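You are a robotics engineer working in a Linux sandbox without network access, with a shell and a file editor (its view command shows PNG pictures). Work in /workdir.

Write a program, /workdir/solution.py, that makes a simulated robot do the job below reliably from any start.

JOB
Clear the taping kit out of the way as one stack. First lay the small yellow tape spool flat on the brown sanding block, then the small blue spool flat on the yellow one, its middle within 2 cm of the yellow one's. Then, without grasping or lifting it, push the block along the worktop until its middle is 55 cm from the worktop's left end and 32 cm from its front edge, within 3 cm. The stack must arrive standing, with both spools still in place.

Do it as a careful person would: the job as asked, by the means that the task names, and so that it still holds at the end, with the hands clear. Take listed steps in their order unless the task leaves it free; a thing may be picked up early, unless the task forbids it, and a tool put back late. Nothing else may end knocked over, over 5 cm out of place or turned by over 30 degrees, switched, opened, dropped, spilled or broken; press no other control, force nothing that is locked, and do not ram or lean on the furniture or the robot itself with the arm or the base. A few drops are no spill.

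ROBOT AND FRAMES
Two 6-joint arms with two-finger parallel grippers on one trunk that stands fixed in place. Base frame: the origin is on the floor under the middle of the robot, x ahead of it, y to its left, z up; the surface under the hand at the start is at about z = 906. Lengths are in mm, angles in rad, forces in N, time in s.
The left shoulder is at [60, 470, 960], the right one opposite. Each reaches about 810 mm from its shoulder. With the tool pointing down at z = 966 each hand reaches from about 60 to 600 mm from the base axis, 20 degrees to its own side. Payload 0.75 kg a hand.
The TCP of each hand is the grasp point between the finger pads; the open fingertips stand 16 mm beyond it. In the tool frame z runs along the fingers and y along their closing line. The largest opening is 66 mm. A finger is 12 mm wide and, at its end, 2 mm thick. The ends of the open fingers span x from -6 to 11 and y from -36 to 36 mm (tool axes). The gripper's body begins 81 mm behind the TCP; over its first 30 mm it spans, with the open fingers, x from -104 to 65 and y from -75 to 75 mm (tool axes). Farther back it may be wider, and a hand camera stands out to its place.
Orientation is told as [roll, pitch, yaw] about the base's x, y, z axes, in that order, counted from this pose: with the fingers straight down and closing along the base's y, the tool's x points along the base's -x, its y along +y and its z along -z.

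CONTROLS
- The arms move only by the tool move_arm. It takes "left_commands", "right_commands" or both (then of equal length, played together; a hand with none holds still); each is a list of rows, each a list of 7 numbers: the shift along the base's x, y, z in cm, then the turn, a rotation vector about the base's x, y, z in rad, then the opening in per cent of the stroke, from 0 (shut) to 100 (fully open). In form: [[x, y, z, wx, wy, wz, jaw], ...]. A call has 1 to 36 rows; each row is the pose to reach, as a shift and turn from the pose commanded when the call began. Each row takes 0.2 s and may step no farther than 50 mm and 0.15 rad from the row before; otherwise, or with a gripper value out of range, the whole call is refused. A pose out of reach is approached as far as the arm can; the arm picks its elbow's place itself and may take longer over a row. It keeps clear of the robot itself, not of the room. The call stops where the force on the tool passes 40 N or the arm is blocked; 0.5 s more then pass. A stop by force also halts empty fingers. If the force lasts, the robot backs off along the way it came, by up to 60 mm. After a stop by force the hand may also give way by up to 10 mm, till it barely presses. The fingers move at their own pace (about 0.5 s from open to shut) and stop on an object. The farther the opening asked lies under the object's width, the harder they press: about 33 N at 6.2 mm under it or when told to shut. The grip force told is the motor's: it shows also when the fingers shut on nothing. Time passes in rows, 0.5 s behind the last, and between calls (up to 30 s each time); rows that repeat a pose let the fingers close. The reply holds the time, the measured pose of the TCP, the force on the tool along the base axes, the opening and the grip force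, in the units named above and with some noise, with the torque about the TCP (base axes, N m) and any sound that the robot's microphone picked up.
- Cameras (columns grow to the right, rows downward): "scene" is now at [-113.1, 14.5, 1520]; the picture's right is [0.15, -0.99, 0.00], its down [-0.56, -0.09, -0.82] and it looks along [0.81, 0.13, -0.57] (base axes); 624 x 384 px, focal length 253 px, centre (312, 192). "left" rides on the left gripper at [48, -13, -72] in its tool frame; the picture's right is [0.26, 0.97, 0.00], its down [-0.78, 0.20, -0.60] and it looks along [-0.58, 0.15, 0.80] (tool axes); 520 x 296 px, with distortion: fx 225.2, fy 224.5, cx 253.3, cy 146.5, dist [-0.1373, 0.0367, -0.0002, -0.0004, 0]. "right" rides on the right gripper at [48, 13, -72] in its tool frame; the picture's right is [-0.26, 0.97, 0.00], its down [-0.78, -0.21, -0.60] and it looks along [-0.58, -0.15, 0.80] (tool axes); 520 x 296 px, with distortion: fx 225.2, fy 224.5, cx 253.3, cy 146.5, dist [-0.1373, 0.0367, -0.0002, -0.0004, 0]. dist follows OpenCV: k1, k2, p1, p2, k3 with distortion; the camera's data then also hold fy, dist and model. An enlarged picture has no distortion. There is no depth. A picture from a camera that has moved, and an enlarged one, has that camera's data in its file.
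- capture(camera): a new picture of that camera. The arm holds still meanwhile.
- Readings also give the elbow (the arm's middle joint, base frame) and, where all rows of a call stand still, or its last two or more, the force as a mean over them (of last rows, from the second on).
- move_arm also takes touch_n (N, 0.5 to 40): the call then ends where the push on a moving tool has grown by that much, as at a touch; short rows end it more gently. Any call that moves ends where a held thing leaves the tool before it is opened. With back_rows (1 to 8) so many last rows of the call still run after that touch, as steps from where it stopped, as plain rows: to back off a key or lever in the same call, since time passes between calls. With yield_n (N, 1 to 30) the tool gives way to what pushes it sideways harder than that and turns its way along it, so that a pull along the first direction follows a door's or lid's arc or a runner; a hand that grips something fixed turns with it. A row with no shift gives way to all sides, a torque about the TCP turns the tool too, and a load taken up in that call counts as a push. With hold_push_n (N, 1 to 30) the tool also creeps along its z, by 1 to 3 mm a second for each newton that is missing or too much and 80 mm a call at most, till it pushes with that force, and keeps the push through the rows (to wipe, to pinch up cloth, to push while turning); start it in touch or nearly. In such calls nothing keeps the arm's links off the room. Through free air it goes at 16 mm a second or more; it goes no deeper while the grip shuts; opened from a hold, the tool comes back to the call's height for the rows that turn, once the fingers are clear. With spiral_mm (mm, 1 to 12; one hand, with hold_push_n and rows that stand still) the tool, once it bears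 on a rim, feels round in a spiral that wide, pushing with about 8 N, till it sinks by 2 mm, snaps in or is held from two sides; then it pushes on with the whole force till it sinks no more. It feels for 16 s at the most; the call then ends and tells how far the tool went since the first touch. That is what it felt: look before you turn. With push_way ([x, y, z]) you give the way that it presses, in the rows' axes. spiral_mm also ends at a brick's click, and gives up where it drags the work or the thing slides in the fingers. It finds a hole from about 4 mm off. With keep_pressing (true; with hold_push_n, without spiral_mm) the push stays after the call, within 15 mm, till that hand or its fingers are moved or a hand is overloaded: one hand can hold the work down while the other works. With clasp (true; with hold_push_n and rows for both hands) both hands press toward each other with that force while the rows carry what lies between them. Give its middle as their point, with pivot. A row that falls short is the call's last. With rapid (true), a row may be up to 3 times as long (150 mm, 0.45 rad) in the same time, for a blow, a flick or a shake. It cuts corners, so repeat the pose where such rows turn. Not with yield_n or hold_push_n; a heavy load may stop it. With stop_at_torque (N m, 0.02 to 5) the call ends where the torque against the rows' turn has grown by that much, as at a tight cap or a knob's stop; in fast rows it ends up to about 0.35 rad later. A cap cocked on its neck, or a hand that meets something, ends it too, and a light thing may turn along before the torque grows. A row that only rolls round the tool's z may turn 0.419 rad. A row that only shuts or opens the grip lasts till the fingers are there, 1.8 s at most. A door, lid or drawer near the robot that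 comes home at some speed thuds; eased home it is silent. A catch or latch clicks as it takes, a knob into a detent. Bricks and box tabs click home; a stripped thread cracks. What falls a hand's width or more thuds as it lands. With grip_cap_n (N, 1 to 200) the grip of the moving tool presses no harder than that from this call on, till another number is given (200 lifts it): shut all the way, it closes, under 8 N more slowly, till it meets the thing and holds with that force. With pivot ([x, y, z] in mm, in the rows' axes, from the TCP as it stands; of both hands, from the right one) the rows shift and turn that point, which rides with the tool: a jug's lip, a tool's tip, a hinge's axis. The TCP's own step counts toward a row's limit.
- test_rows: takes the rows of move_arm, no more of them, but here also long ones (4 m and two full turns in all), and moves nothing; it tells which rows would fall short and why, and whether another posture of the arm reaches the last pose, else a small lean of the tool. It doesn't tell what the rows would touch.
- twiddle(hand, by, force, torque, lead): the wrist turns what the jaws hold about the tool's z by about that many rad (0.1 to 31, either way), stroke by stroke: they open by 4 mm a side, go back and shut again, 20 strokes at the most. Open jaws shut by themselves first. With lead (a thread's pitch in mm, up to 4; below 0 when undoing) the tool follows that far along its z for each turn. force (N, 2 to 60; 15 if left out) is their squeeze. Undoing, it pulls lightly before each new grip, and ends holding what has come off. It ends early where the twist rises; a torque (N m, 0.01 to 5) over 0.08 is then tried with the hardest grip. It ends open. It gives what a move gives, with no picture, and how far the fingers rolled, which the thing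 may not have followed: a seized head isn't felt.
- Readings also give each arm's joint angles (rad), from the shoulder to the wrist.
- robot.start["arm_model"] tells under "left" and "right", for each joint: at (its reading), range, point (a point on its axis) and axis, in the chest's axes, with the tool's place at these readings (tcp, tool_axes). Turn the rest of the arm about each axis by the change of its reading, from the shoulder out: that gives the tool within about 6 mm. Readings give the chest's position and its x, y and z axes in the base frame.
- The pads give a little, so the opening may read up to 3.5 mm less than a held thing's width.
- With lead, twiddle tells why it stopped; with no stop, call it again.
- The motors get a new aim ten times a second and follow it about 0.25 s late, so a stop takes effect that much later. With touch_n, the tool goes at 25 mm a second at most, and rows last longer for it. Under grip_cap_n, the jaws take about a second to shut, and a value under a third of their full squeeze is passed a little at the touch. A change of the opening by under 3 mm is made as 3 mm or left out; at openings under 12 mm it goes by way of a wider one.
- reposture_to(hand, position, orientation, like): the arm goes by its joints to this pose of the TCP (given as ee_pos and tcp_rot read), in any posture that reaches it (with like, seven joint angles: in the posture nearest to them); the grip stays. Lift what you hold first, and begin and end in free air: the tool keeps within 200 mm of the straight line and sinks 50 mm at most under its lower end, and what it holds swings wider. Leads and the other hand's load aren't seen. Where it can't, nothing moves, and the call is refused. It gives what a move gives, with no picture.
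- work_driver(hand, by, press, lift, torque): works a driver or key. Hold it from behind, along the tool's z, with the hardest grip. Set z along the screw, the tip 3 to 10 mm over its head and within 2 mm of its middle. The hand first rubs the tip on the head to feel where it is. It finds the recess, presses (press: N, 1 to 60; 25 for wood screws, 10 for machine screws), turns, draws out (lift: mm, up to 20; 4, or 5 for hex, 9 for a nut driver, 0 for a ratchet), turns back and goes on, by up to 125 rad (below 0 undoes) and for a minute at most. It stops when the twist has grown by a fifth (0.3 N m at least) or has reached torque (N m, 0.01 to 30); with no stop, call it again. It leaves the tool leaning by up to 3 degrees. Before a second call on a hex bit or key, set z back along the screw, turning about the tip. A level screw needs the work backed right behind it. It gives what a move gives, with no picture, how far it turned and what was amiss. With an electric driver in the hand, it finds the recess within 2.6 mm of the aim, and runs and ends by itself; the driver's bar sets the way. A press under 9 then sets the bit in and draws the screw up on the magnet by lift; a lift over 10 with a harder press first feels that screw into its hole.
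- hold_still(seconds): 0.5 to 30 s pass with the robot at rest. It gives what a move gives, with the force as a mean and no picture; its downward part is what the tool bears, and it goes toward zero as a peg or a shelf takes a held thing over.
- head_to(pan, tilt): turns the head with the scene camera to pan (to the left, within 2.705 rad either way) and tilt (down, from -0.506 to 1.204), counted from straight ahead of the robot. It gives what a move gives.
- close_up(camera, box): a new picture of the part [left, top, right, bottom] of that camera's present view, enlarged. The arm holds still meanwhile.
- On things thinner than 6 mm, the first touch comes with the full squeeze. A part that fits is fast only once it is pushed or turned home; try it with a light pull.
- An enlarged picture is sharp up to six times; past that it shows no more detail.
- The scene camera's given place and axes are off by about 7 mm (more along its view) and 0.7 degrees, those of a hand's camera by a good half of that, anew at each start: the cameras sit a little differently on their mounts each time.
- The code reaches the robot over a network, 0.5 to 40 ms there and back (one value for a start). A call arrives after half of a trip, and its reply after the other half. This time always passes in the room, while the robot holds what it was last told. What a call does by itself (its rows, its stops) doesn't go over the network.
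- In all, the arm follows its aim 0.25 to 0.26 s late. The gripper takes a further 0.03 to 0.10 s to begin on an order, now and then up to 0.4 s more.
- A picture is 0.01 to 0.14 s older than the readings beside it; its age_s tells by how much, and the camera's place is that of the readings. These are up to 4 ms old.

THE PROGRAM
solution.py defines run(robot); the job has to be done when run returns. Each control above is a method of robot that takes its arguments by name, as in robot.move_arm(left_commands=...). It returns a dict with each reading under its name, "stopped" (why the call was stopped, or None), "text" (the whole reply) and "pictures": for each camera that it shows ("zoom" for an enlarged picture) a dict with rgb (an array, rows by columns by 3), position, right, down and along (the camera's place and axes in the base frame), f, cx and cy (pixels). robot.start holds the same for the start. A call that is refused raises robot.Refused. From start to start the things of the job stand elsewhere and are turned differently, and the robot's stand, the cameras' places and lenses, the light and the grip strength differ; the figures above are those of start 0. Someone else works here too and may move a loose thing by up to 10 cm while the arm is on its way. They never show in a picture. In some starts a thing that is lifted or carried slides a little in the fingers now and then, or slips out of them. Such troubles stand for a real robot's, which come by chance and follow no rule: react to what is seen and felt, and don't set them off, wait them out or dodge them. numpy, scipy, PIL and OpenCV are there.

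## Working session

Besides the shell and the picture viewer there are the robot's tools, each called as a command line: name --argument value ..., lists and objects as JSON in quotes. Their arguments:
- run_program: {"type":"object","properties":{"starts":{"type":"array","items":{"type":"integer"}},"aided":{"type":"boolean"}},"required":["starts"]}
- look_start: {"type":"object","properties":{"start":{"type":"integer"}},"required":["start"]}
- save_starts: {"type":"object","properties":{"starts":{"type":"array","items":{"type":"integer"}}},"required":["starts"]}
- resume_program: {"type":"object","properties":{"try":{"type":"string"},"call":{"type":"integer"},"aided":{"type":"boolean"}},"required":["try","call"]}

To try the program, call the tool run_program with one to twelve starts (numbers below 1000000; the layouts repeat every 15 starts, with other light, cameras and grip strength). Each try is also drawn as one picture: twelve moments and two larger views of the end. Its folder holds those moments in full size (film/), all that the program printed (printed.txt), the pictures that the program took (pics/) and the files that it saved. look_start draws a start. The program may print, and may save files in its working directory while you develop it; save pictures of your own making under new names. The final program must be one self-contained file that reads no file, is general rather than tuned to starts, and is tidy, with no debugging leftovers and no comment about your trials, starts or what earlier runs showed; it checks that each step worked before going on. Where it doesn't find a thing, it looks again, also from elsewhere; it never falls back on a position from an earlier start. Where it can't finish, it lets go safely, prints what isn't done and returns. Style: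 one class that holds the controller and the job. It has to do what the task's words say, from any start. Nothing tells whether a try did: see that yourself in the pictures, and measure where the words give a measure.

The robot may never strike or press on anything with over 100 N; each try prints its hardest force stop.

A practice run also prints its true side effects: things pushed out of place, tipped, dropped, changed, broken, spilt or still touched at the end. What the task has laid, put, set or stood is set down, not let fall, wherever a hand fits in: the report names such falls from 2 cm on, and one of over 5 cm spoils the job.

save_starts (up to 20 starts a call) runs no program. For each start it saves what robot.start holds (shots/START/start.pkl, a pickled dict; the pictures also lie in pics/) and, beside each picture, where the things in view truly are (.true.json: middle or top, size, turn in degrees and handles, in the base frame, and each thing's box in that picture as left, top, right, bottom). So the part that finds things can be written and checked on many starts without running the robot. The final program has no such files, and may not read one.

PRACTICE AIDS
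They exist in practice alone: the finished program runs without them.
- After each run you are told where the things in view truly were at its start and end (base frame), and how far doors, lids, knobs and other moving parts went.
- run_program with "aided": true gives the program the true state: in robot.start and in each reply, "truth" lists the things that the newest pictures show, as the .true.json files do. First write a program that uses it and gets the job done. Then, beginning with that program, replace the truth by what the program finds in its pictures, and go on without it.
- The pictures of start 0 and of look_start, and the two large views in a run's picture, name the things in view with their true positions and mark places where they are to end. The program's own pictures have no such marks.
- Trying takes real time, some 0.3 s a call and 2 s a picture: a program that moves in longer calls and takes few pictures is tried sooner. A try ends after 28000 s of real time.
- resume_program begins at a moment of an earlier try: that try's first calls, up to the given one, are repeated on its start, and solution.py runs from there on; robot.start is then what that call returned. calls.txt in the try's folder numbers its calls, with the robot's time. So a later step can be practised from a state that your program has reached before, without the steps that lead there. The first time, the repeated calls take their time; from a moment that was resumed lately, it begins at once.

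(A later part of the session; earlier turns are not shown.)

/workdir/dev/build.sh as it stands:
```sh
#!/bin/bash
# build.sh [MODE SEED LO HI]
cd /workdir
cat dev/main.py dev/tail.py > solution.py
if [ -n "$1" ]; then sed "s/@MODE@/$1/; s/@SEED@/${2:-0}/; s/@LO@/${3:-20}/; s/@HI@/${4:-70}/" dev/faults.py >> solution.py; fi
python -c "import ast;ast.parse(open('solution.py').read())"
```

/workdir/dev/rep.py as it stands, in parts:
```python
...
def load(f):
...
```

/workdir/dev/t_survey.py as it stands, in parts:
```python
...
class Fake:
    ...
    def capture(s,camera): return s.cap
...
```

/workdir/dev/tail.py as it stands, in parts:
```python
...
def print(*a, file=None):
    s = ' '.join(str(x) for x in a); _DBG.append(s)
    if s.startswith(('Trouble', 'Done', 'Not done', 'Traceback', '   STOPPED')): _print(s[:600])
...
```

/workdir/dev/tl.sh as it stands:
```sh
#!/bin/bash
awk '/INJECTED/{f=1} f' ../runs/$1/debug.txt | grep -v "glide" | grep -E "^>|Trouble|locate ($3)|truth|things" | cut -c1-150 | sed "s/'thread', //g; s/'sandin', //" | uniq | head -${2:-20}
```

run_program --starts '[79,80,81,82]' --aided true

```text
start 79: the program ran to its end; ended at 224 s after 168 calls; force stops 0; side effects: none; picture: runs/025_start79/film.png
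truly, at the start (base frame, mm): thread seal tape spool middle [466.0, 16.0, 913.0], turned -140.0 degrees; sanding block middle [500.0, 150.0, 921.0], turned -90.0 degrees; thread seal tape spool middle [477.0, 332.0, 913.0], turned -114.0 degrees; tool box left catch middle [642.0, -788.0, 1028.0], turned to 0.0 degrees (shut 0.0, open 100.0); microfibre cloth middle [538.0, -261.0, 922.0], its own corners [[582.0, -189.0, 909.0], [620.0, -284.0, 913.0], [556.0, -381.0, 922.0], [528.0, -215.0, 931.0]], 43% lying open
truly, at the end (base frame, mm): thread seal tape spool middle [644.0, 157.0, 943.0], turned -124.0 degrees; sanding block middle [647.0, 156.0, 921.0], turned -85.0 degrees; thread seal tape spool middle [646.0, 160.0, 958.0], turned -176.0 degrees; microfibre cloth middle [538.0, -261.0, 922.0], its own corners [[582.0, -189.0, 909.0], [620.0, -284.0, 913.0], [556.0, -381.0, 922.0], [528.0, -215.0, 931.0]], 43% lying open
truly, parts that move: tool box left catch turns from 0 (shut) to 100 (open) degrees: 0 at the start, 0 to 0 on the way, 0 at the end; far left unit top drawer slides from 0 (shut) to 420 (open) mm: 0 at the start, 0 to 0 on the way, 0 at the end; inner left unit top drawer slides from 0 (shut) to 420 (open) mm: 0 at the start, 0 to 0 on the way, 0 at the end; far left unit second drawer slides from 0 (shut) to 420 (open) mm: 0 at the start, 0 to 0 on the way, 0 at the end
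Trouble INJECTED blind blue
Done: the stack stands 551 mm from the left end and 321 mm from the front.

start 80: the program ran to its end; ended at 313 s after 213 calls; force stops 0; side effects: none; picture: runs/025_start80/film.png
truly, at the start (base frame, mm): thread seal tape spool middle [351.0, -162.0, 913.0], turned -1.0 degrees; sanding block middle [400.0, 100.0, 921.0], turned -90.0 degrees; thread seal tape spool middle [362.0, 288.0, 913.0], turned 120.0 degrees; microfibre cloth middle [438.0, -311.0, 922.0], its own corners [[482.0, -239.0, 909.0], [520.0, -334.0, 913.0], [456.0, -431.0, 922.0], [428.0, -265.0, 931.0]], 43% lying open; far left unit top drawer middle [466.0, 341.0, 759.0], slid to 0.0 (shut 0.0, open 420.0)
truly, at the end (base frame, mm): thread seal tape spool middle [550.0, 106.0, 943.0], turned 82.0 degrees; sanding block middle [552.0, 105.0, 921.0], turned -90.0 degrees; thread seal tape spool middle [550.0, 106.0, 958.0], turned 102.0 degrees; microfibre cloth middle [438.0, -311.0, 922.0], its own corners [[482.0, -239.0, 909.0], [520.0, -334.0, 913.0], [456.0, -431.0, 922.0], [428.0, -265.0, 931.0]], 43% lying open
truly, parts that move: far left unit top drawer slides from 0 (shut) to 420 (open) mm: 0 at the start, 0 to 0 on the way, 0 at the end; tool box left catch turns from 0 (shut) to 100 (open) degrees: 0 at the start, 0 to 0 on the way, 0 at the end; inner left unit top drawer slides from 0 (shut) to 420 (open) mm: 0 at the start, 0 to 0 on the way, 0 at the end; inner left unit second drawer slides from 0 (shut) to 420 (open) mm: 0 at the start, 0 to 0 on the way, 0 at the end; far left unit second drawer slides from 0 (shut) to 420 (open) mm: 0 at the start, 0 to 0 on the way, 0 at the end
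Trouble INJECTED blind yellow
Trouble: not to be seen: yellow spool.
Done: the stack stands 549 mm from the left end and 323 mm from the front.

start 81: the program ran to its end; ended at 183 s after 144 calls; force stops 0; side effects: none; picture: runs/025_start81/film.png
truly, at the start (base frame, mm): thread seal tape spool middle [495.0, 53.0, 913.0], turned -103.0 degrees; sanding block middle [450.0, 200.0, 921.0], turned -90.0 degrees; thread seal tape spool middle [367.0, 346.0, 913.0], turned -140.0 degrees; microfibre cloth middle [488.0, -211.0, 922.0], its own corners [[532.0, -139.0, 909.0], [570.0, -234.0, 913.0], [506.0, -331.0, 922.0], [478.0, -165.0, 931.0]], 43% lying open; far left unit top drawer middle [516.0, 441.0, 759.0], slid to 0.0 (shut 0.0, open 420.0)
truly, at the end (base frame, mm): thread seal tape spool middle [600.0, 209.0, 943.0], turned -150.0 degrees; sanding block middle [601.0, 209.0, 921.0], turned -96.0 degrees; thread seal tape spool middle [602.0, 209.0, 958.0], turned -159.0 degrees; microfibre cloth middle [488.0, -211.0, 922.0], its own corners [[532.0, -139.0, 909.0], [570.0, -234.0, 913.0], [506.0, -331.0, 922.0], [478.0, -165.0, 931.0]], 43% lying open
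truly, parts that move: far left unit top drawer slides from 0 (shut) to 420 (open) mm: 0 at the start, 0 to 0 on the way, 0 at the end; tool box left catch turns from 0 (shut) to 100 (open) degrees: 0 at the start, 0 to 0 on the way, 0 at the end; inner left unit top drawer slides from 0 (shut) to 420 (open) mm: 0 at the start, 0 to 0 on the way, 0 at the end; far left unit second drawer slides from 0 (shut) to 420 (open) mm: 0 at the start, 0 to 0 on the way, 0 at the end
Trouble INJECTED blind yellow
Done: the stack stands 545 mm from the left end and 324 mm from the front.

start 82: the program ran to its end; ended at 205 s after 147 calls; force stops 0; side effects: none; picture: runs/025_start82/film.png
truly, at the start (base frame, mm): thread seal tape spool middle [299.0, -142.0, 913.0], turned 27.0 degrees; sanding block middle [400.0, -100.0, 921.0], turned -90.0 degrees; thread seal tape spool middle [297.0, 102.0, 913.0], turned 126.0 degrees; far left unit top drawer middle [466.0, 141.0, 759.0], slid to 0.0 (shut 0.0, open 420.0); microfibre cloth middle [438.0, -511.0, 922.0], its own corners [[482.0, -439.0, 909.0], [520.0, -534.0, 913.0], [456.0, -631.0, 922.0], [428.0, -465.0, 931.0]], 43% lying open
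truly, at the end (base frame, mm): thread seal tape spool middle [548.0, -99.0, 943.0], turned 65.0 degrees; sanding block middle [549.0, -99.0, 921.0], turned -89.0 degrees; thread seal tape spool middle [549.0, -99.0, 958.0], turned 107.0 degrees; microfibre cloth middle [438.0, -511.0, 922.0], its own corners [[482.0, -439.0, 909.0], [520.0, -534.0, 913.0], [456.0, -631.0, 922.0], [428.0, -465.0, 931.0]], 43% lying open; inner left unit top drawer middle [457.0, -535.0, 759.0], slid to 0.0 (shut 0.0, open 420.0)
truly, parts that move: far left unit top drawer slides from 0 (shut) to 420 (open) mm: 0 at the start, 0 to 0 on the way, 0 at the end; inner left unit top drawer slides from 0 (shut) to 420 (open) mm: 0 at the start, 0 to 0 on the way, 0 at the end; far left unit second drawer slides from 0 (shut) to 420 (open) mm: 0 at the start, 0 to 0 on the way, 0 at the end
Trouble INJECTED blind yellow
Done: the stack stands 556 mm from the left end and 320 mm from the front.
```

```bash
cd /workdir/dev; grep -vE "glide|truth" ../runs/025_start80/debug.txt | grep -B12 -A14 -m1 "not to be seen" | cut -c1-150 | uniq -c -w 24 | grep -v "locate b" | head -20;  grep -h "locate blue.*span 12" ../runs/025*/debug.txt | cut -c1-130 | head -8; ./build.sh stale 3
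```

```text
      1    locate fingers pic33 span 15: [-0.8  2.6 -0.6] d [-0.8  2.6 -0.6] tilt [ 0.  -0.2] yaw -0.2 q 1.00
      1 > look_from_hand call 36 t 43.9 right
      1    locate fingers pic38 span 15: [ 2.2 -1.   2.8] d [ 2.2 -1.   2.8] tilt [-0.1 -0.1] yaw -0.2 q 1.00
      6    locate yellow pic40 span 36: None
      1    things {'blue': [365.7, 292.2, 920.5], 'block': [402.1, 103.3, 936.0]} to go [149.2   3.9]
      1 Trouble: not to be seen: yellow spool.
      1 > look call 41 t 58.0
      1 > look_from_hand call 65 t 79.9 left
      1 > look_from_hand call 70 t 91.4 right
      1    locate yellow pic74 span 36: [ 355.1 -160.8  916.1] d [ -8.  -18.7 -14.9] tilt [ 0.6 -1.3] yaw 130.4 q 1.00
      1    things {'blue': [365.7, 292.3, 920.5], 'block': [402.2, 103.5, 936.0], 'yellow': [353.4, -159.5, 920.5]} to go [149.1   3.8]
      1 > shift_spool call 75 t 102.5 yellow block
      1 > take call 75 t 102.5 right yellow yaw -5 pitch 0.30
      1    locate yellow pic77 span 42: [ 359.  -166.   921.3] d [ 6.2 -2.4  0.4] tilt [-0.6  0.2] yaw 130.4 q 0.97
      1    locate yellow pic79 span 14: [ 356.6 -165.9  920.8] d [-1.4 -0.3 -0.1] tilt [-0.7 -0. ] yaw 130.4 q 0.97
      1    locate yellow pic81 span 8: [ 355.5 -165.9  920.7] d [-0.5  0.   0. ] tilt [-0.4 -0.1] yaw 130.4 q 0.99
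   locate blue pic132 span 12: [540.6 144.4 971.5] d [-0.2  0.4 -0.1] tilt [-0.3 -0.7] yaw -0.0 q 0.89
   locate blue pic139 span 12: [579.2 147.6 971.9] d [-1.6  0.8  0.5] tilt [-0.5 -0.9] yaw -0.0 q 0.93
   locate blue pic146 span 12: [613.4 149.2 971.8] d [-2.6  0.1  0.4] tilt [-0.2 -0.4] yaw -0.0 q 0.93
   locate blue pic163 span 12: [645.8 151.8 971.9] d [-0.9 -0.6  0.5] tilt [-0.3 -0.5] yaw -0.0 q 0.95
   locate blue pic166 span 12: [443.3  99.5 966.1] d [-0.5 -0.1  0.4] tilt [-0.  -0.5] yaw -0.0 q 0.98
   locate blue pic173 span 12: [481.9 102.7 966.2] d [-1.2  0.6  0.3] tilt [ 0.  -0.5] yaw 0.0 q 0.99
   locate blue pic180 span 12: [519.  109.6 965.9] d [-1.1 -1.2  0.9] tilt [-0.  -0.6] yaw -0.0 q 0.98
   locate blue pic194 span 12: [552.7 119.3 967.1] d [-0.5  1.6  0.4] tilt [ 0.1 -0.3] yaw 0.0 q 1.00
```

run_program --starts '[83,84,85,86,87,88,89,90]' --aided true

```text
start 83: the program ran to its end; ended at 202 s after 141 calls; force stops 0; side effects: none; picture: runs/026_start83/film.png
truly, at the start (base frame, mm): thread seal tape spool middle [470.0, -180.0, 913.0], turned -63.0 degrees; sanding block middle [450.0, 100.0, 921.0], turned -90.0 degrees; thread seal tape spool middle [377.0, 379.0, 913.0], turned -70.0 degrees; microfibre cloth middle [488.0, -311.0, 922.0], its own corners [[532.0, -239.0, 909.0], [570.0, -334.0, 913.0], [506.0, -431.0, 922.0], [478.0, -265.0, 931.0]], 43% lying open; far left unit top drawer middle [516.0, 341.0, 759.0], slid to 0.0 (shut 0.0, open 420.0)
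truly, at the end (base frame, mm): thread seal tape spool middle [593.0, 113.0, 943.0], turned -76.0 degrees; sanding block middle [599.0, 113.0, 921.0], turned -97.0 degrees; thread seal tape spool middle [593.0, 114.0, 958.0], turned -105.0 degrees; microfibre cloth middle [488.0, -311.0, 922.0], its own corners [[532.0, -239.0, 909.0], [570.0, -334.0, 913.0], [506.0, -431.0, 922.0], [478.0, -265.0, 931.0]], 43% lying open
truly, parts that move: far left unit top drawer slides from 0 (shut) to 420 (open) mm: 0 at the start, 0 to 0 on the way, 0 at the end; inner left unit top drawer slides from 0 (shut) to 420 (open) mm: 0 at the start, 0 to 0 on the way, 0 at the end; inner left unit second drawer slides from 0 (shut) to 420 (open) mm: 0 at the start, 0 to 0 on the way, 0 at the end; far left unit second drawer slides from 0 (shut) to 420 (open) mm: 0 at the start, 0 to 0 on the way, 0 at the end
Trouble INJECTED stale 1 ['blue'] [-42.  47.   0.]
Trouble: the blue spool seems to have been moved.
Done: the stack stands 544 mm from the left end and 321 mm from the front.

start 84: the program ran to its end; ended at 153 s after 114 calls; force stops 0; side effects: none; picture: runs/026_start84/film.png
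truly, at the start (base frame, mm): thread seal tape spool middle [289.0, -435.0, 913.0], turned 37.0 degrees; sanding block middle [400.0, -200.0, 921.0], turned -90.0 degrees; thread seal tape spool middle [434.0, -29.0, 913.0], turned 78.0 degrees; microfibre cloth middle [438.0, -611.0, 922.0], its own corners [[482.0, -539.0, 909.0], [520.0, -634.0, 913.0], [456.0, -731.0, 922.0], [428.0, -565.0, 931.0]], 43% lying open
truly, at the end (base frame, mm): thread seal tape spool middle [545.0, -197.0, 943.0], turned 57.0 degrees; sanding block middle [546.0, -199.0, 921.0], turned -100.0 degrees; thread seal tape spool middle [546.0, -198.0, 958.0], turned 58.0 degrees; microfibre cloth middle [438.0, -611.0, 922.0], its own corners [[482.0, -539.0, 909.0], [520.0, -634.0, 913.0], [456.0, -731.0, 922.0], [428.0, -565.0, 931.0]], 43% lying open
truly, parts that move: inner left unit top drawer slides from 0 (shut) to 420 (open) mm: 0 at the start, 0 to 0 on the way, 0 at the end; far left unit top drawer slides from 0 (shut) to 420 (open) mm: 0 at the start, 0 to 0 on the way, 0 at the end; far left unit second drawer slides from 0 (shut) to 420 (open) mm: 0 at the start, 0 to 0 on the way, 0 at the end
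Trouble INJECTED stale 2 ['block', 'yellow', 'blue'] [-13. -42.   0.]
Trouble: the sanding block seems to have been moved.
Done: the stack stands 555 mm from the left end and 317 mm from the front.

start 85: the program ran to its end; ended at 210 s after 144 calls; force stops 0; side effects: none; picture: runs/026_start85/film.png
truly, at the start (base frame, mm): thread seal tape spool middle [461.0, -113.0, 913.0], turned -152.0 degrees; sanding block middle [400.0, 100.0, 921.0], turned -90.0 degrees; thread seal tape spool middle [281.0, 158.0, 913.0], turned -149.0 degrees; microfibre cloth middle [438.0, -311.0, 922.0], its own corners [[482.0, -239.0, 909.0], [520.0, -334.0, 913.0], [456.0, -431.0, 922.0], [428.0, -265.0, 931.0]], 43% lying open; far left unit top drawer middle [466.0, 341.0, 759.0], slid to 0.0 (shut 0.0, open 420.0)
truly, at the end (base frame, mm): thread seal tape spool middle [546.0, 107.0, 943.0], turned -110.0 degrees; sanding block middle [549.0, 106.0, 921.0], turned -86.0 degrees; thread seal tape spool middle [548.0, 108.0, 958.0], turned -137.0 degrees; microfibre cloth middle [438.0, -311.0, 922.0], its own corners [[482.0, -239.0, 909.0], [520.0, -334.0, 913.0], [456.0, -431.0, 922.0], [428.0, -265.0, 931.0]], 43% lying open
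truly, parts that move: far left unit top drawer slides from 0 (shut) to 420 (open) mm: 0 at the start, 0 to 0 on the way, 0 at the end; inner left unit top drawer slides from 0 (shut) to 420 (open) mm: 0 at the start, 0 to 0 on the way, 0 at the end; inner left unit second drawer slides from 0 (shut) to 420 (open) mm: 0 at the start, 0 to 0 on the way, 0 at the end; far left unit second drawer slides from 0 (shut) to 420 (open) mm: 0 at the start, 0 to 0 on the way, 0 at the end
Trouble INJECTED stale 2 ['block', 'yellow', 'blue'] [10. 80.  0.]
Trouble: the sanding block seems to have been moved.
Done: the stack stands 550 mm from the left end and 320 mm from the front.

start 86: the program ran to its end; ended at 174 s after 118 calls; force stops 0; side effects: none; picture: runs/026_start86/film.png
truly, at the start (base frame, mm): thread seal tape spool middle [408.0, -74.0, 913.0], turned 16.0 degrees; sanding block middle [500.0, 150.0, 921.0], turned -90.0 degrees; thread seal tape spool middle [401.0, 173.0, 913.0], turned 157.0 degrees; microfibre cloth middle [538.0, -261.0, 922.0], its own corners [[582.0, -189.0, 909.0], [620.0, -284.0, 913.0], [556.0, -381.0, 922.0], [528.0, -215.0, 931.0]], 43% lying open; far left unit top drawer middle [566.0, 391.0, 759.0], slid to 0.0 (shut 0.0, open 420.0)
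truly, at the end (base frame, mm): thread seal tape spool middle [645.0, 164.0, 943.0], turned 42.0 degrees; sanding block middle [648.0, 163.0, 921.0], turned -85.0 degrees; thread seal tape spool middle [648.0, 164.0, 958.0], turned 166.0 degrees; microfibre cloth middle [538.0, -261.0, 922.0], its own corners [[582.0, -189.0, 909.0], [620.0, -284.0, 913.0], [556.0, -381.0, 922.0], [528.0, -215.0, 931.0]], 43% lying open
truly, parts that move: far left unit top drawer slides from 0 (shut) to 420 (open) mm: 0 at the start, 0 to 0 on the way, 0 at the end; inner left unit top drawer slides from 0 (shut) to 420 (open) mm: 0 at the start, 0 to 0 on the way, 0 at the end; far left unit second drawer slides from 0 (shut) to 420 (open) mm: 0 at the start, 0 to 0 on the way, 0 at the end
Trouble INJECTED stale 2 ['block', 'yellow', 'blue'] [ 35. -91.   0.]
Trouble: the hand does not see the sanding block where it was.
Done: the stack stands 544 mm from the left end and 320 mm from the front.

start 87: the program ran to its end; ended at 231 s after 167 calls; force stops 0; side effects: none; picture: runs/026_start87/film.png
truly, at the start (base frame, mm): thread seal tape spool middle [425.0, -99.0, 913.0], turned -98.0 degrees; sanding block middle [450.0, 150.0, 921.0], turned -90.0 degrees; thread seal tape spool middle [382.0, 338.0, 913.0], turned 154.0 degrees; microfibre cloth middle [488.0, -261.0, 922.0], its own corners [[532.0, -189.0, 909.0], [570.0, -284.0, 913.0], [506.0, -381.0, 922.0], [478.0, -215.0, 931.0]], 43% lying open
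truly, at the end (base frame, mm): thread seal tape spool middle [598.0, 158.0, 943.0], turned -65.0 degrees; sanding block middle [601.0, 159.0, 921.0], turned -82.0 degrees; thread seal tape spool middle [599.0, 158.0, 958.0], turned 116.0 degrees; microfibre cloth middle [488.0, -261.0, 922.0], its own corners [[532.0, -189.0, 909.0], [570.0, -284.0, 913.0], [506.0, -381.0, 922.0], [478.0, -215.0, 931.0]], 43% lying open
truly, parts that move: inner left unit top drawer slides from 0 (shut) to 420 (open) mm: 0 at the start, 0 to 0 on the way, 0 at the end; inner left unit second drawer slides from 0 (shut) to 420 (open) mm: 0 at the start, 0 to 0 on the way, 0 at the end; far left unit top drawer slides from 0 (shut) to 420 (open) mm: 0 at the start, 0 to 0 on the way, 0 at the end; far left unit second drawer slides from 0 (shut) to 420 (open) mm: 0 at the start, 0 to 0 on the way, 0 at the end
Trouble INJECTED stale 1 ['block', 'yellow'] [32. 82.  0.]
Trouble: the hand does not see the sanding block where it was.
Done: the stack stands 547 mm from the left end and 323 mm from the front.

start 88: the program ran to its end; ended at 222 s after 161 calls; force stops 0; side effects: none; picture: runs/026_start88/film.png
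truly, at the start (base frame, mm): thread seal tape spool middle [496.0, -47.0, 913.0], turned -28.0 degrees; sanding block middle [450.0, 150.0, 921.0], turned -90.0 degrees; thread seal tape spool middle [465.0, 420.0, 913.0], turned -24.0 degrees; microfibre cloth middle [488.0, -261.0, 922.0], its own corners [[532.0, -189.0, 909.0], [570.0, -284.0, 913.0], [506.0, -381.0, 922.0], [478.0, -215.0, 931.0]], 43% lying open
truly, at the end (base frame, mm): thread seal tape spool middle [598.0, 155.0, 943.0], turned 8.0 degrees; sanding block middle [601.0, 156.0, 921.0], turned -87.0 degrees; thread seal tape spool middle [597.0, 154.0, 958.0], turned -79.0 degrees; microfibre cloth middle [488.0, -261.0, 922.0], its own corners [[532.0, -189.0, 909.0], [570.0, -284.0, 913.0], [506.0, -381.0, 922.0], [478.0, -215.0, 931.0]], 43% lying open
truly, parts that move: inner left unit top drawer slides from 0 (shut) to 420 (open) mm: 0 at the start, 0 to 0 on the way, 0 at the end; far left unit top drawer slides from 0 (shut) to 420 (open) mm: 0 at the start, 0 to 0 on the way, 0 at the end; far left unit second drawer slides from 0 (shut) to 420 (open) mm: 0 at the start, 0 to 0 on the way, 0 at the end
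Trouble INJECTED stale 1 ['block', 'yellow'] [-92.  15.   0.]
Trouble: the hand does not see the sanding block where it was.
Done: the stack stands 551 mm from the left end and 322 mm from the front.

start 89: the program ran to its end; ended at 228 s after 163 calls; force stops 0; side effects: none; picture: runs/026_start89/film.png
truly, at the start (base frame, mm): thread seal tape spool middle [394.0, -106.0, 913.0], turned 142.0 degrees; sanding block middle [400.0, 150.0, 921.0], turned -90.0 degrees; thread seal tape spool middle [397.0, 431.0, 913.0], turned 35.0 degrees; microfibre cloth middle [438.0, -261.0, 922.0], its own corners [[482.0, -189.0, 909.0], [520.0, -284.0, 913.0], [456.0, -381.0, 922.0], [428.0, -215.0, 931.0]], 43% lying open; inner left unit top drawer middle [457.0, -285.0, 759.0], slid to 0.0 (shut 0.0, open 420.0)
truly, at the end (base frame, mm): thread seal tape spool middle [549.0, 158.0, 943.0], turned 170.0 degrees; sanding block middle [550.0, 157.0, 921.0], turned -86.0 degrees; thread seal tape spool middle [551.0, 159.0, 958.0], turned 3.0 degrees; microfibre cloth middle [438.0, -261.0, 922.0], its own corners [[482.0, -189.0, 909.0], [520.0, -284.0, 913.0], [456.0, -381.0, 922.0], [428.0, -215.0, 931.0]], 43% lying open; far left unit top drawer middle [466.0, 391.0, 759.0], slid to 0.0 (shut 0.0, open 420.0)
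truly, parts that move: inner left unit top drawer slides from 0 (shut) to 420 (open) mm: 0 at the start, 0 to 0 on the way, 0 at the end; far left unit top drawer slides from 0 (shut) to 420 (open) mm: 0 at the start, 0 to 0 on the way, 0 at the end; inner left unit second drawer slides from 0 (shut) to 420 (open) mm: 0 at the start, 0 to 0 on the way, 0 at the end; far left unit second drawer slides from 0 (shut) to 420 (open) mm: 0 at the start, 0 to 0 on the way, 0 at the end
Trouble INJECTED stale 1 ['block', 'yellow'] [76. 42.  0.]
Trouble: the hand does not see the sanding block where it was.
Done: the stack stands 549 mm from the left end and 324 mm from the front.

start 90: the program ran to its end; ended at 237 s after 168 calls; force stops 0; side effects: none; picture: runs/026_start90/film.png
truly, at the start (base frame, mm): thread seal tape spool middle [371.0, -124.0, 913.0], turned -45.0 degrees; sanding block middle [450.0, 150.0, 921.0], turned -90.0 degrees; thread seal tape spool middle [533.0, 278.0, 913.0], turned 135.0 degrees; microfibre cloth middle [488.0, -261.0, 922.0], its own corners [[532.0, -189.0, 909.0], [570.0, -284.0, 913.0], [506.0, -381.0, 922.0], [478.0, -215.0, 931.0]], 43% lying open; far left unit top drawer middle [516.0, 391.0, 759.0], slid to 0.0 (shut 0.0, open 420.0)
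truly, at the end (base frame, mm): thread seal tape spool middle [597.0, 168.0, 943.0], turned -14.0 degrees; sanding block middle [598.0, 165.0, 921.0], turned -82.0 degrees; thread seal tape spool middle [595.0, 168.0, 958.0], turned -159.0 degrees; microfibre cloth middle [488.0, -261.0, 922.0], its own corners [[532.0, -189.0, 909.0], [570.0, -284.0, 913.0], [506.0, -381.0, 922.0], [478.0, -215.0, 931.0]], 43% lying open
truly, parts that move: far left unit top drawer slides from 0 (shut) to 420 (open) mm: 0 at the start, 0 to 0 on the way, 0 at the end; inner left unit top drawer slides from 0 (shut) to 420 (open) mm: 0 at the start, 0 to 0 on the way, 0 at the end; inner left unit second drawer slides from 0 (shut) to 420 (open) mm: 0 at the start, 0 to 0 on the way, 0 at the end; far left unit second drawer slides from 0 (shut) to 420 (open) mm: 0 at the start, 0 to 0 on the way, 0 at the end
Trouble INJECTED stale 1 ['block', 'yellow'] [40. 35.  0.]
Trouble: the hand does not see the sanding block where it was.
Done: the stack stands 541 mm from the left end and 320 mm from the front.
```

```bash
cd /workdir/dev; for d in ../runs/026_start*; do echo $d; awk '/> push/{exit} /truth/' $d/debug.txt | grep -o "'sandin', \[[^]]*\]" | uniq | tr '\n' ' '; echo; done; ./build.sh dropB 7 35 85
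```

```text
../runs/026_start83
'sandin', [450.0, 100.0, 921.0] 'sandin', [455.0, 104.0, 921.0] 
../runs/026_start84
'sandin', [400.0, -200.0, 921.0] 'sandin', [399.0, -201.0, 921.0] 
../runs/026_start85
'sandin', [400.0, 100.0, 921.0] 
../runs/026_start86
'sandin', [500.0, 150.0, 921.0] 'sandin', [500.0, 151.0, 921.0] 
../runs/026_start87
'sandin', [450.0, 150.0, 921.0] 
../runs/026_start88
'sandin', [450.0, 150.0, 921.0] 
../runs/026_start89
'sandin', [400.0, 150.0, 921.0] 'sandin', [397.0, 145.0, 921.0] 'sandin', [396.0, 146.0, 921.0] 
../runs/026_start90
'sandin', [450.0, 150.0, 921.0] 
```

run_program --starts '[91,92,93,94,95,96,97,75]' --aided true

```text
start 91: the program ran to its end; ended at 241 s after 179 calls; force stops 0; side effects: none; picture: runs/027_start91/film.png
truly, at the start (base frame, mm): thread seal tape spool middle [305.0, -216.0, 913.0], turned 35.0 degrees; sanding block middle [400.0, -100.0, 921.0], turned -90.0 degrees; thread seal tape spool middle [402.0, 110.0, 913.0], turned -60.0 degrees; microfibre cloth middle [438.0, -511.0, 922.0], its own corners [[482.0, -439.0, 909.0], [520.0, -534.0, 913.0], [456.0, -631.0, 922.0], [428.0, -465.0, 931.0]], 43% lying open; far left unit top drawer middle [466.0, 141.0, 759.0], slid to 0.0 (shut 0.0, open 420.0); inner left unit top drawer middle [457.0, -535.0, 759.0], slid to 0.0 (shut 0.0, open 420.0)
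truly, at the end (base frame, mm): thread seal tape spool middle [546.0, -94.0, 943.0], turned 29.0 degrees; sanding block middle [548.0, -97.0, 921.0], turned -97.0 degrees; thread seal tape spool middle [547.0, -93.0, 958.0], turned -1.0 degrees; microfibre cloth middle [438.0, -511.0, 922.0], its own corners [[482.0, -439.0, 909.0], [520.0, -534.0, 913.0], [456.0, -631.0, 922.0], [428.0, -465.0, 931.0]], 43% lying open; inner left unit top drawer middle [457.0, -535.0, 759.0], slid to 0.0 (shut 0.0, open 420.0)
truly, parts that move: far left unit top drawer slides from 0 (shut) to 420 (open) mm: 0 at the start, 0 to 0 on the way, 0 at the end; inner left unit top drawer slides from 0 (shut) to 420 (open) mm: 0 at the start, 0 to 0 on the way, 0 at the end; far left unit second drawer slides from 0 (shut) to 420 (open) mm: 0 at the start, 0 to 0 on the way, 0 at the end
Trouble INJECTED drop blue 43
Trouble: the blue spool is not in the fingers.
Done: the stack stands 554 mm from the left end and 319 mm from the front.

start 92: the program ran to its end; ended at 190 s after 142 calls; force stops 0; side effects: none; picture: runs/027_start92/film.png
truly, at the start (base frame, mm): thread seal tape spool middle [383.0, 19.0, 913.0], turned -144.0 degrees; sanding block middle [450.0, 150.0, 921.0], turned -90.0 degrees; thread seal tape spool middle [406.0, 365.0, 913.0], turned -14.0 degrees; far left unit top drawer middle [516.0, 391.0, 759.0], slid to 0.0 (shut 0.0, open 420.0); microfibre cloth middle [488.0, -261.0, 922.0], its own corners [[532.0, -189.0, 909.0], [570.0, -284.0, 913.0], [506.0, -381.0, 922.0], [478.0, -215.0, 931.0]], 43% lying open
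truly, at the end (base frame, mm): thread seal tape spool middle [599.0, 160.0, 943.0], turned -117.0 degrees; sanding block middle [601.0, 160.0, 921.0], turned -78.0 degrees; thread seal tape spool middle [599.0, 160.0, 958.0], turned 2.0 degrees; microfibre cloth middle [488.0, -261.0, 922.0], its own corners [[532.0, -189.0, 909.0], [570.0, -284.0, 913.0], [506.0, -381.0, 922.0], [478.0, -215.0, 931.0]], 43% lying open
truly, parts that move: far left unit top drawer slides from 0 (shut) to 420 (open) mm: 0 at the start, 0 to 0 on the way, 0 at the end; inner left unit top drawer slides from 0 (shut) to 420 (open) mm: 0 at the start, 0 to 0 on the way, 0 at the end; far left unit second drawer slides from 0 (shut) to 420 (open) mm: 0 at the start, 0 to 0 on the way, 0 at the end
Trouble INJECTED drop blue 43
Trouble: the blue spool is not in the fingers.
Done: the stack stands 546 mm from the left end and 322 mm from the front.

start 93: the program ran to its end; ended at 190 s after 135 calls; force stops 0; side effects: none; picture: runs/027_start93/film.png
truly, at the start (base frame, mm): thread seal tape spool middle [334.0, 7.0, 913.0], turned -92.0 degrees; sanding block middle [450.0, 100.0, 921.0], turned -90.0 degrees; thread seal tape spool middle [477.0, 246.0, 913.0], turned 138.0 degrees; microfibre cloth middle [488.0, -311.0, 922.0], its own corners [[532.0, -239.0, 909.0], [570.0, -334.0, 913.0], [506.0, -431.0, 922.0], [478.0, -265.0, 931.0]], 43% lying open; far left unit top drawer middle [516.0, 341.0, 759.0], slid to 0.0 (shut 0.0, open 420.0)
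truly, at the end (base frame, mm): thread seal tape spool middle [596.0, 109.0, 943.0], turned -72.0 degrees; sanding block middle [599.0, 108.0, 921.0], turned -85.0 degrees; thread seal tape spool middle [597.0, 110.0, 958.0], turned 101.0 degrees; microfibre cloth middle [488.0, -311.0, 922.0], its own corners [[532.0, -239.0, 909.0], [570.0, -334.0, 913.0], [506.0, -431.0, 922.0], [478.0, -265.0, 931.0]], 43% lying open
truly, parts that move: far left unit top drawer slides from 0 (shut) to 420 (open) mm: 0 at the start, 0 to 0 on the way, 0 at the end; inner left unit top drawer slides from 0 (shut) to 420 (open) mm: 0 at the start, 0 to 0 on the way, 0 at the end; far left unit second drawer slides from 0 (shut) to 420 (open) mm: 0 at the start, 0 to 0 on the way, 0 at the end
Trouble INJECTED drop blue 48
Trouble: the blue spool is not in the fingers.
Done: the stack stands 548 mm from the left end and 322 mm from the front.

start 94: the program ran to its end; ended at 243 s after 171 calls; force stops 0; side effects: none; picture: runs/027_start94/film.png
truly, at the start (base frame, mm): thread seal tape spool middle [466.0, 16.0, 913.0], turned -140.0 degrees; sanding block middle [500.0, 150.0, 921.0], turned -90.0 degrees; thread seal tape spool middle [477.0, 332.0, 913.0], turned -114.0 degrees; tool box left catch middle [642.0, -788.0, 1028.0], turned to 0.0 degrees (shut 0.0, open 100.0); microfibre cloth middle [538.0, -261.0, 922.0], its own corners [[582.0, -189.0, 909.0], [620.0, -284.0, 913.0], [556.0, -381.0, 922.0], [528.0, -215.0, 931.0]], 43% lying open
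truly, at the end (base frame, mm): thread seal tape spool middle [649.0, 156.0, 943.0], turned -115.0 degrees; sanding block middle [650.0, 156.0, 921.0], turned -77.0 degrees; thread seal tape spool middle [652.0, 156.0, 958.0], turned -79.0 degrees; microfibre cloth middle [538.0, -261.0, 922.0], its own corners [[582.0, -189.0, 909.0], [620.0, -284.0, 913.0], [556.0, -381.0, 922.0], [528.0, -215.0, 931.0]], 43% lying open
truly, parts that move: tool box left catch turns from 0 (shut) to 100 (open) degrees: 0 at the start, 0 to 0 on the way, 0 at the end; far left unit top drawer slides from 0 (shut) to 420 (open) mm: 0 at the start, 0 to 0 on the way, 0 at the end; inner left unit top drawer slides from 0 (shut) to 420 (open) mm: 0 at the start, 0 to 0 on the way, 0 at the end; far left unit second drawer slides from 0 (shut) to 420 (open) mm: 0 at the start, 0 to 0 on the way, 0 at the end
Trouble INJECTED drop blue 73
Trouble: the blue spool is not in the fingers.
Done: the stack stands 551 mm from the left end and 323 mm from the front.

start 95: the program ran to its end; ended at 231 s after 161 calls; force stops 0; side effects: none; picture: runs/027_start95/film.png
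truly, at the start (base frame, mm): thread seal tape spool middle [351.0, -162.0, 913.0], turned -1.0 degrees; sanding block middle [400.0, 100.0, 921.0], turned -90.0 degrees; thread seal tape spool middle [362.0, 288.0, 913.0], turned 120.0 degrees; microfibre cloth middle [438.0, -311.0, 922.0], its own corners [[482.0, -239.0, 909.0], [520.0, -334.0, 913.0], [456.0, -431.0, 922.0], [428.0, -265.0, 931.0]], 43% lying open; far left unit top drawer middle [466.0, 341.0, 759.0], slid to 0.0 (shut 0.0, open 420.0)
truly, at the end (base frame, mm): thread seal tape spool middle [549.0, 106.0, 943.0], turned 31.0 degrees; sanding block middle [549.0, 106.0, 921.0], turned -99.0 degrees; thread seal tape spool middle [549.0, 105.0, 958.0], turned -129.0 degrees; microfibre cloth middle [438.0, -311.0, 922.0], its own corners [[482.0, -239.0, 909.0], [520.0, -334.0, 913.0], [456.0, -431.0, 922.0], [428.0, -265.0, 931.0]], 43% lying open
truly, parts that move: far left unit top drawer slides from 0 (shut) to 420 (open) mm: 0 at the start, 0 to 0 on the way, 0 at the end; inner left unit top drawer slides from 0 (shut) to 420 (open) mm: 0 at the start, 0 to 0 on the way, 0 at the end; inner left unit second drawer slides from 0 (shut) to 420 (open) mm: 0 at the start, 0 to 0 on the way, 0 at the end; far left unit second drawer slides from 0 (shut) to 420 (open) mm: 0 at the start, 0 to 0 on the way, 0 at the end
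Trouble INJECTED drop blue 75
Trouble: the blue spool is not in the fingers.
Done: the stack stands 549 mm from the left end and 320 mm from the front.

start 96: the program ran to its end; ended at 180 s after 137 calls; force stops 0; side effects: none; picture: runs/027_start96/film.png
truly, at the start (base frame, mm): thread seal tape spool middle [495.0, 53.0, 913.0], turned -103.0 degrees; sanding block middle [450.0, 200.0, 921.0], turned -90.0 degrees; thread seal tape spool middle [367.0, 346.0, 913.0], turned -140.0 degrees; microfibre cloth middle [488.0, -211.0, 922.0], its own corners [[532.0, -139.0, 909.0], [570.0, -234.0, 913.0], [506.0, -331.0, 922.0], [478.0, -165.0, 931.0]], 43% lying open
truly, at the end (base frame, mm): thread seal tape spool middle [599.0, 209.0, 943.0], turned -91.0 degrees; sanding block middle [600.0, 208.0, 921.0], turned -91.0 degrees; thread seal tape spool middle [599.0, 209.0, 958.0], turned 44.0 degrees; microfibre cloth middle [488.0, -211.0, 922.0], its own corners [[532.0, -139.0, 909.0], [570.0, -234.0, 913.0], [506.0, -331.0, 922.0], [478.0, -165.0, 931.0]], 43% lying open
truly, parts that move: inner left unit top drawer slides from 0 (shut) to 420 (open) mm: 0 at the start, 0 to 0 on the way, 0 at the end; far left unit top drawer slides from 0 (shut) to 420 (open) mm: 0 at the start, 0 to 0 on the way, 0 at the end; far left unit second drawer slides from 0 (shut) to 420 (open) mm: 0 at the start, 0 to 0 on the way, 0 at the end
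Trouble INJECTED drop blue 35
Trouble: the blue spool is not in the fingers.
Done: the stack stands 548 mm from the left end and 323 mm from the front.

start 97: the program ran to its end; ended at 192 s after 136 calls; force stops 0; side effects: none; picture: runs/027_start97/film.png
truly, at the start (base frame, mm): thread seal tape spool middle [299.0, -142.0, 913.0], turned 27.0 degrees; sanding block middle [400.0, -100.0, 921.0], turned -90.0 degrees; thread seal tape spool middle [297.0, 102.0, 913.0], turned 126.0 degrees; far left unit top drawer middle [466.0, 141.0, 759.0], slid to 0.0 (shut 0.0, open 420.0); microfibre cloth middle [438.0, -511.0, 922.0], its own corners [[482.0, -439.0, 909.0], [520.0, -534.0, 913.0], [456.0, -631.0, 922.0], [428.0, -465.0, 931.0]], 43% lying open
truly, at the end (base frame, mm): thread seal tape spool middle [542.0, -102.0, 943.0], turned 15.0 degrees; sanding block middle [545.0, -104.0, 921.0], turned -91.0 degrees; thread seal tape spool middle [545.0, -102.0, 958.0], turned -97.0 degrees; microfibre cloth middle [438.0, -511.0, 922.0], its own corners [[482.0, -439.0, 909.0], [520.0, -534.0, 913.0], [456.0, -631.0, 922.0], [428.0, -465.0, 931.0]], 43% lying open; inner left unit top drawer middle [457.0, -535.0, 759.0], slid to 0.0 (shut 0.0, open 420.0)
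truly, parts that move: far left unit top drawer slides from 0 (shut) to 420 (open) mm: 0 at the start, 0 to 0 on the way, 0 at the end; inner left unit top drawer slides from 0 (shut) to 420 (open) mm: 0 at the start, 0 to 0 on the way, 0 at the end; far left unit second drawer slides from 0 (shut) to 420 (open) mm: 0 at the start, 0 to 0 on the way, 0 at the end
Trouble INJECTED drop blue 70
Trouble: the blue spool is not in the fingers.
Done: the stack stands 555 mm from the left end and 320 mm from the front.

start 75: the program ran to its end; ended at 546 s after 281 calls; force stops 0; side effects: seal tape doesn't lie flat; picture: runs/027_start75/film.png
truly, at the start (base frame, mm): thread seal tape spool middle [371.0, -124.0, 913.0], turned -45.0 degrees; sanding block middle [450.0, 150.0, 921.0], turned -90.0 degrees; thread seal tape spool middle [533.0, 278.0, 913.0], turned 135.0 degrees; microfibre cloth middle [488.0, -261.0, 922.0], its own corners [[532.0, -189.0, 909.0], [570.0, -284.0, 913.0], [506.0, -381.0, 922.0], [478.0, -215.0, 931.0]], 43% lying open; far left unit top drawer middle [516.0, 391.0, 759.0], slid to 0.0 (shut 0.0, open 420.0)
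truly, at the end (base frame, mm): thread seal tape spool middle [449.0, 151.0, 943.0], turned -17.0 degrees; sanding block middle [450.0, 150.0, 921.0], turned -90.0 degrees; thread seal tape spool middle [504.0, 221.0, 933.0], turned 140.0 degrees; microfibre cloth middle [488.0, -261.0, 922.0], its own corners [[532.0, -189.0, 909.0], [570.0, -284.0, 913.0], [506.0, -381.0, 922.0], [478.0, -215.0, 931.0]], 43% lying open
truly, parts that move: far left unit top drawer slides from 0 (shut) to 420 (open) mm: 0 at the start, 0 to 0 on the way, 0 at the end; inner left unit top drawer slides from 0 (shut) to 420 (open) mm: 0 at the start, 0 to 0 on the way, 0 at the end; inner left unit second drawer slides from 0 (shut) to 420 (open) mm: 0 at the start, 0 to 0 on the way, 0 at the end; far left unit second drawer slides from 0 (shut) to 420 (open) mm: 0 at the start, 0 to 0 on the way, 0 at the end
Trouble INJECTED drop blue 76
Trouble: the blue spool is not in the fingers.
Trouble: the hand does not see the blue spool where it was.
Trouble: the hand does not see the blue spool where it was.
Trouble: the hand does not see the blue spool where it was.
Trouble: the hand does not see the blue spool where it was.
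Trouble: the hand does not see the blue spool where it was.
Trouble: the hand does not see the blue spool where it was.
Trouble: the hand does not see the blue spool where it was.
Trouble: the hand does not see the blue spool where it was.
Trouble: the hand does not see the blue spool where it was.
Trouble: the hand does not see the blue spool where it was.
Trouble: the hand does not see the blue spool where it was.
Trouble: the hand does not see the blue spool where it was.
Trouble: the hand does not see the blue spool where it was.
Trouble: the hand does not see the blue spool where it was.
Trouble: the hand does not see the blue spool where it was.
Trouble: the hand does not see the blue spool where it was.
Trouble: the hand does not see the blue spool where it was.
Not done: the blue spool is not on the yellow one, and the block is not pushed.
```

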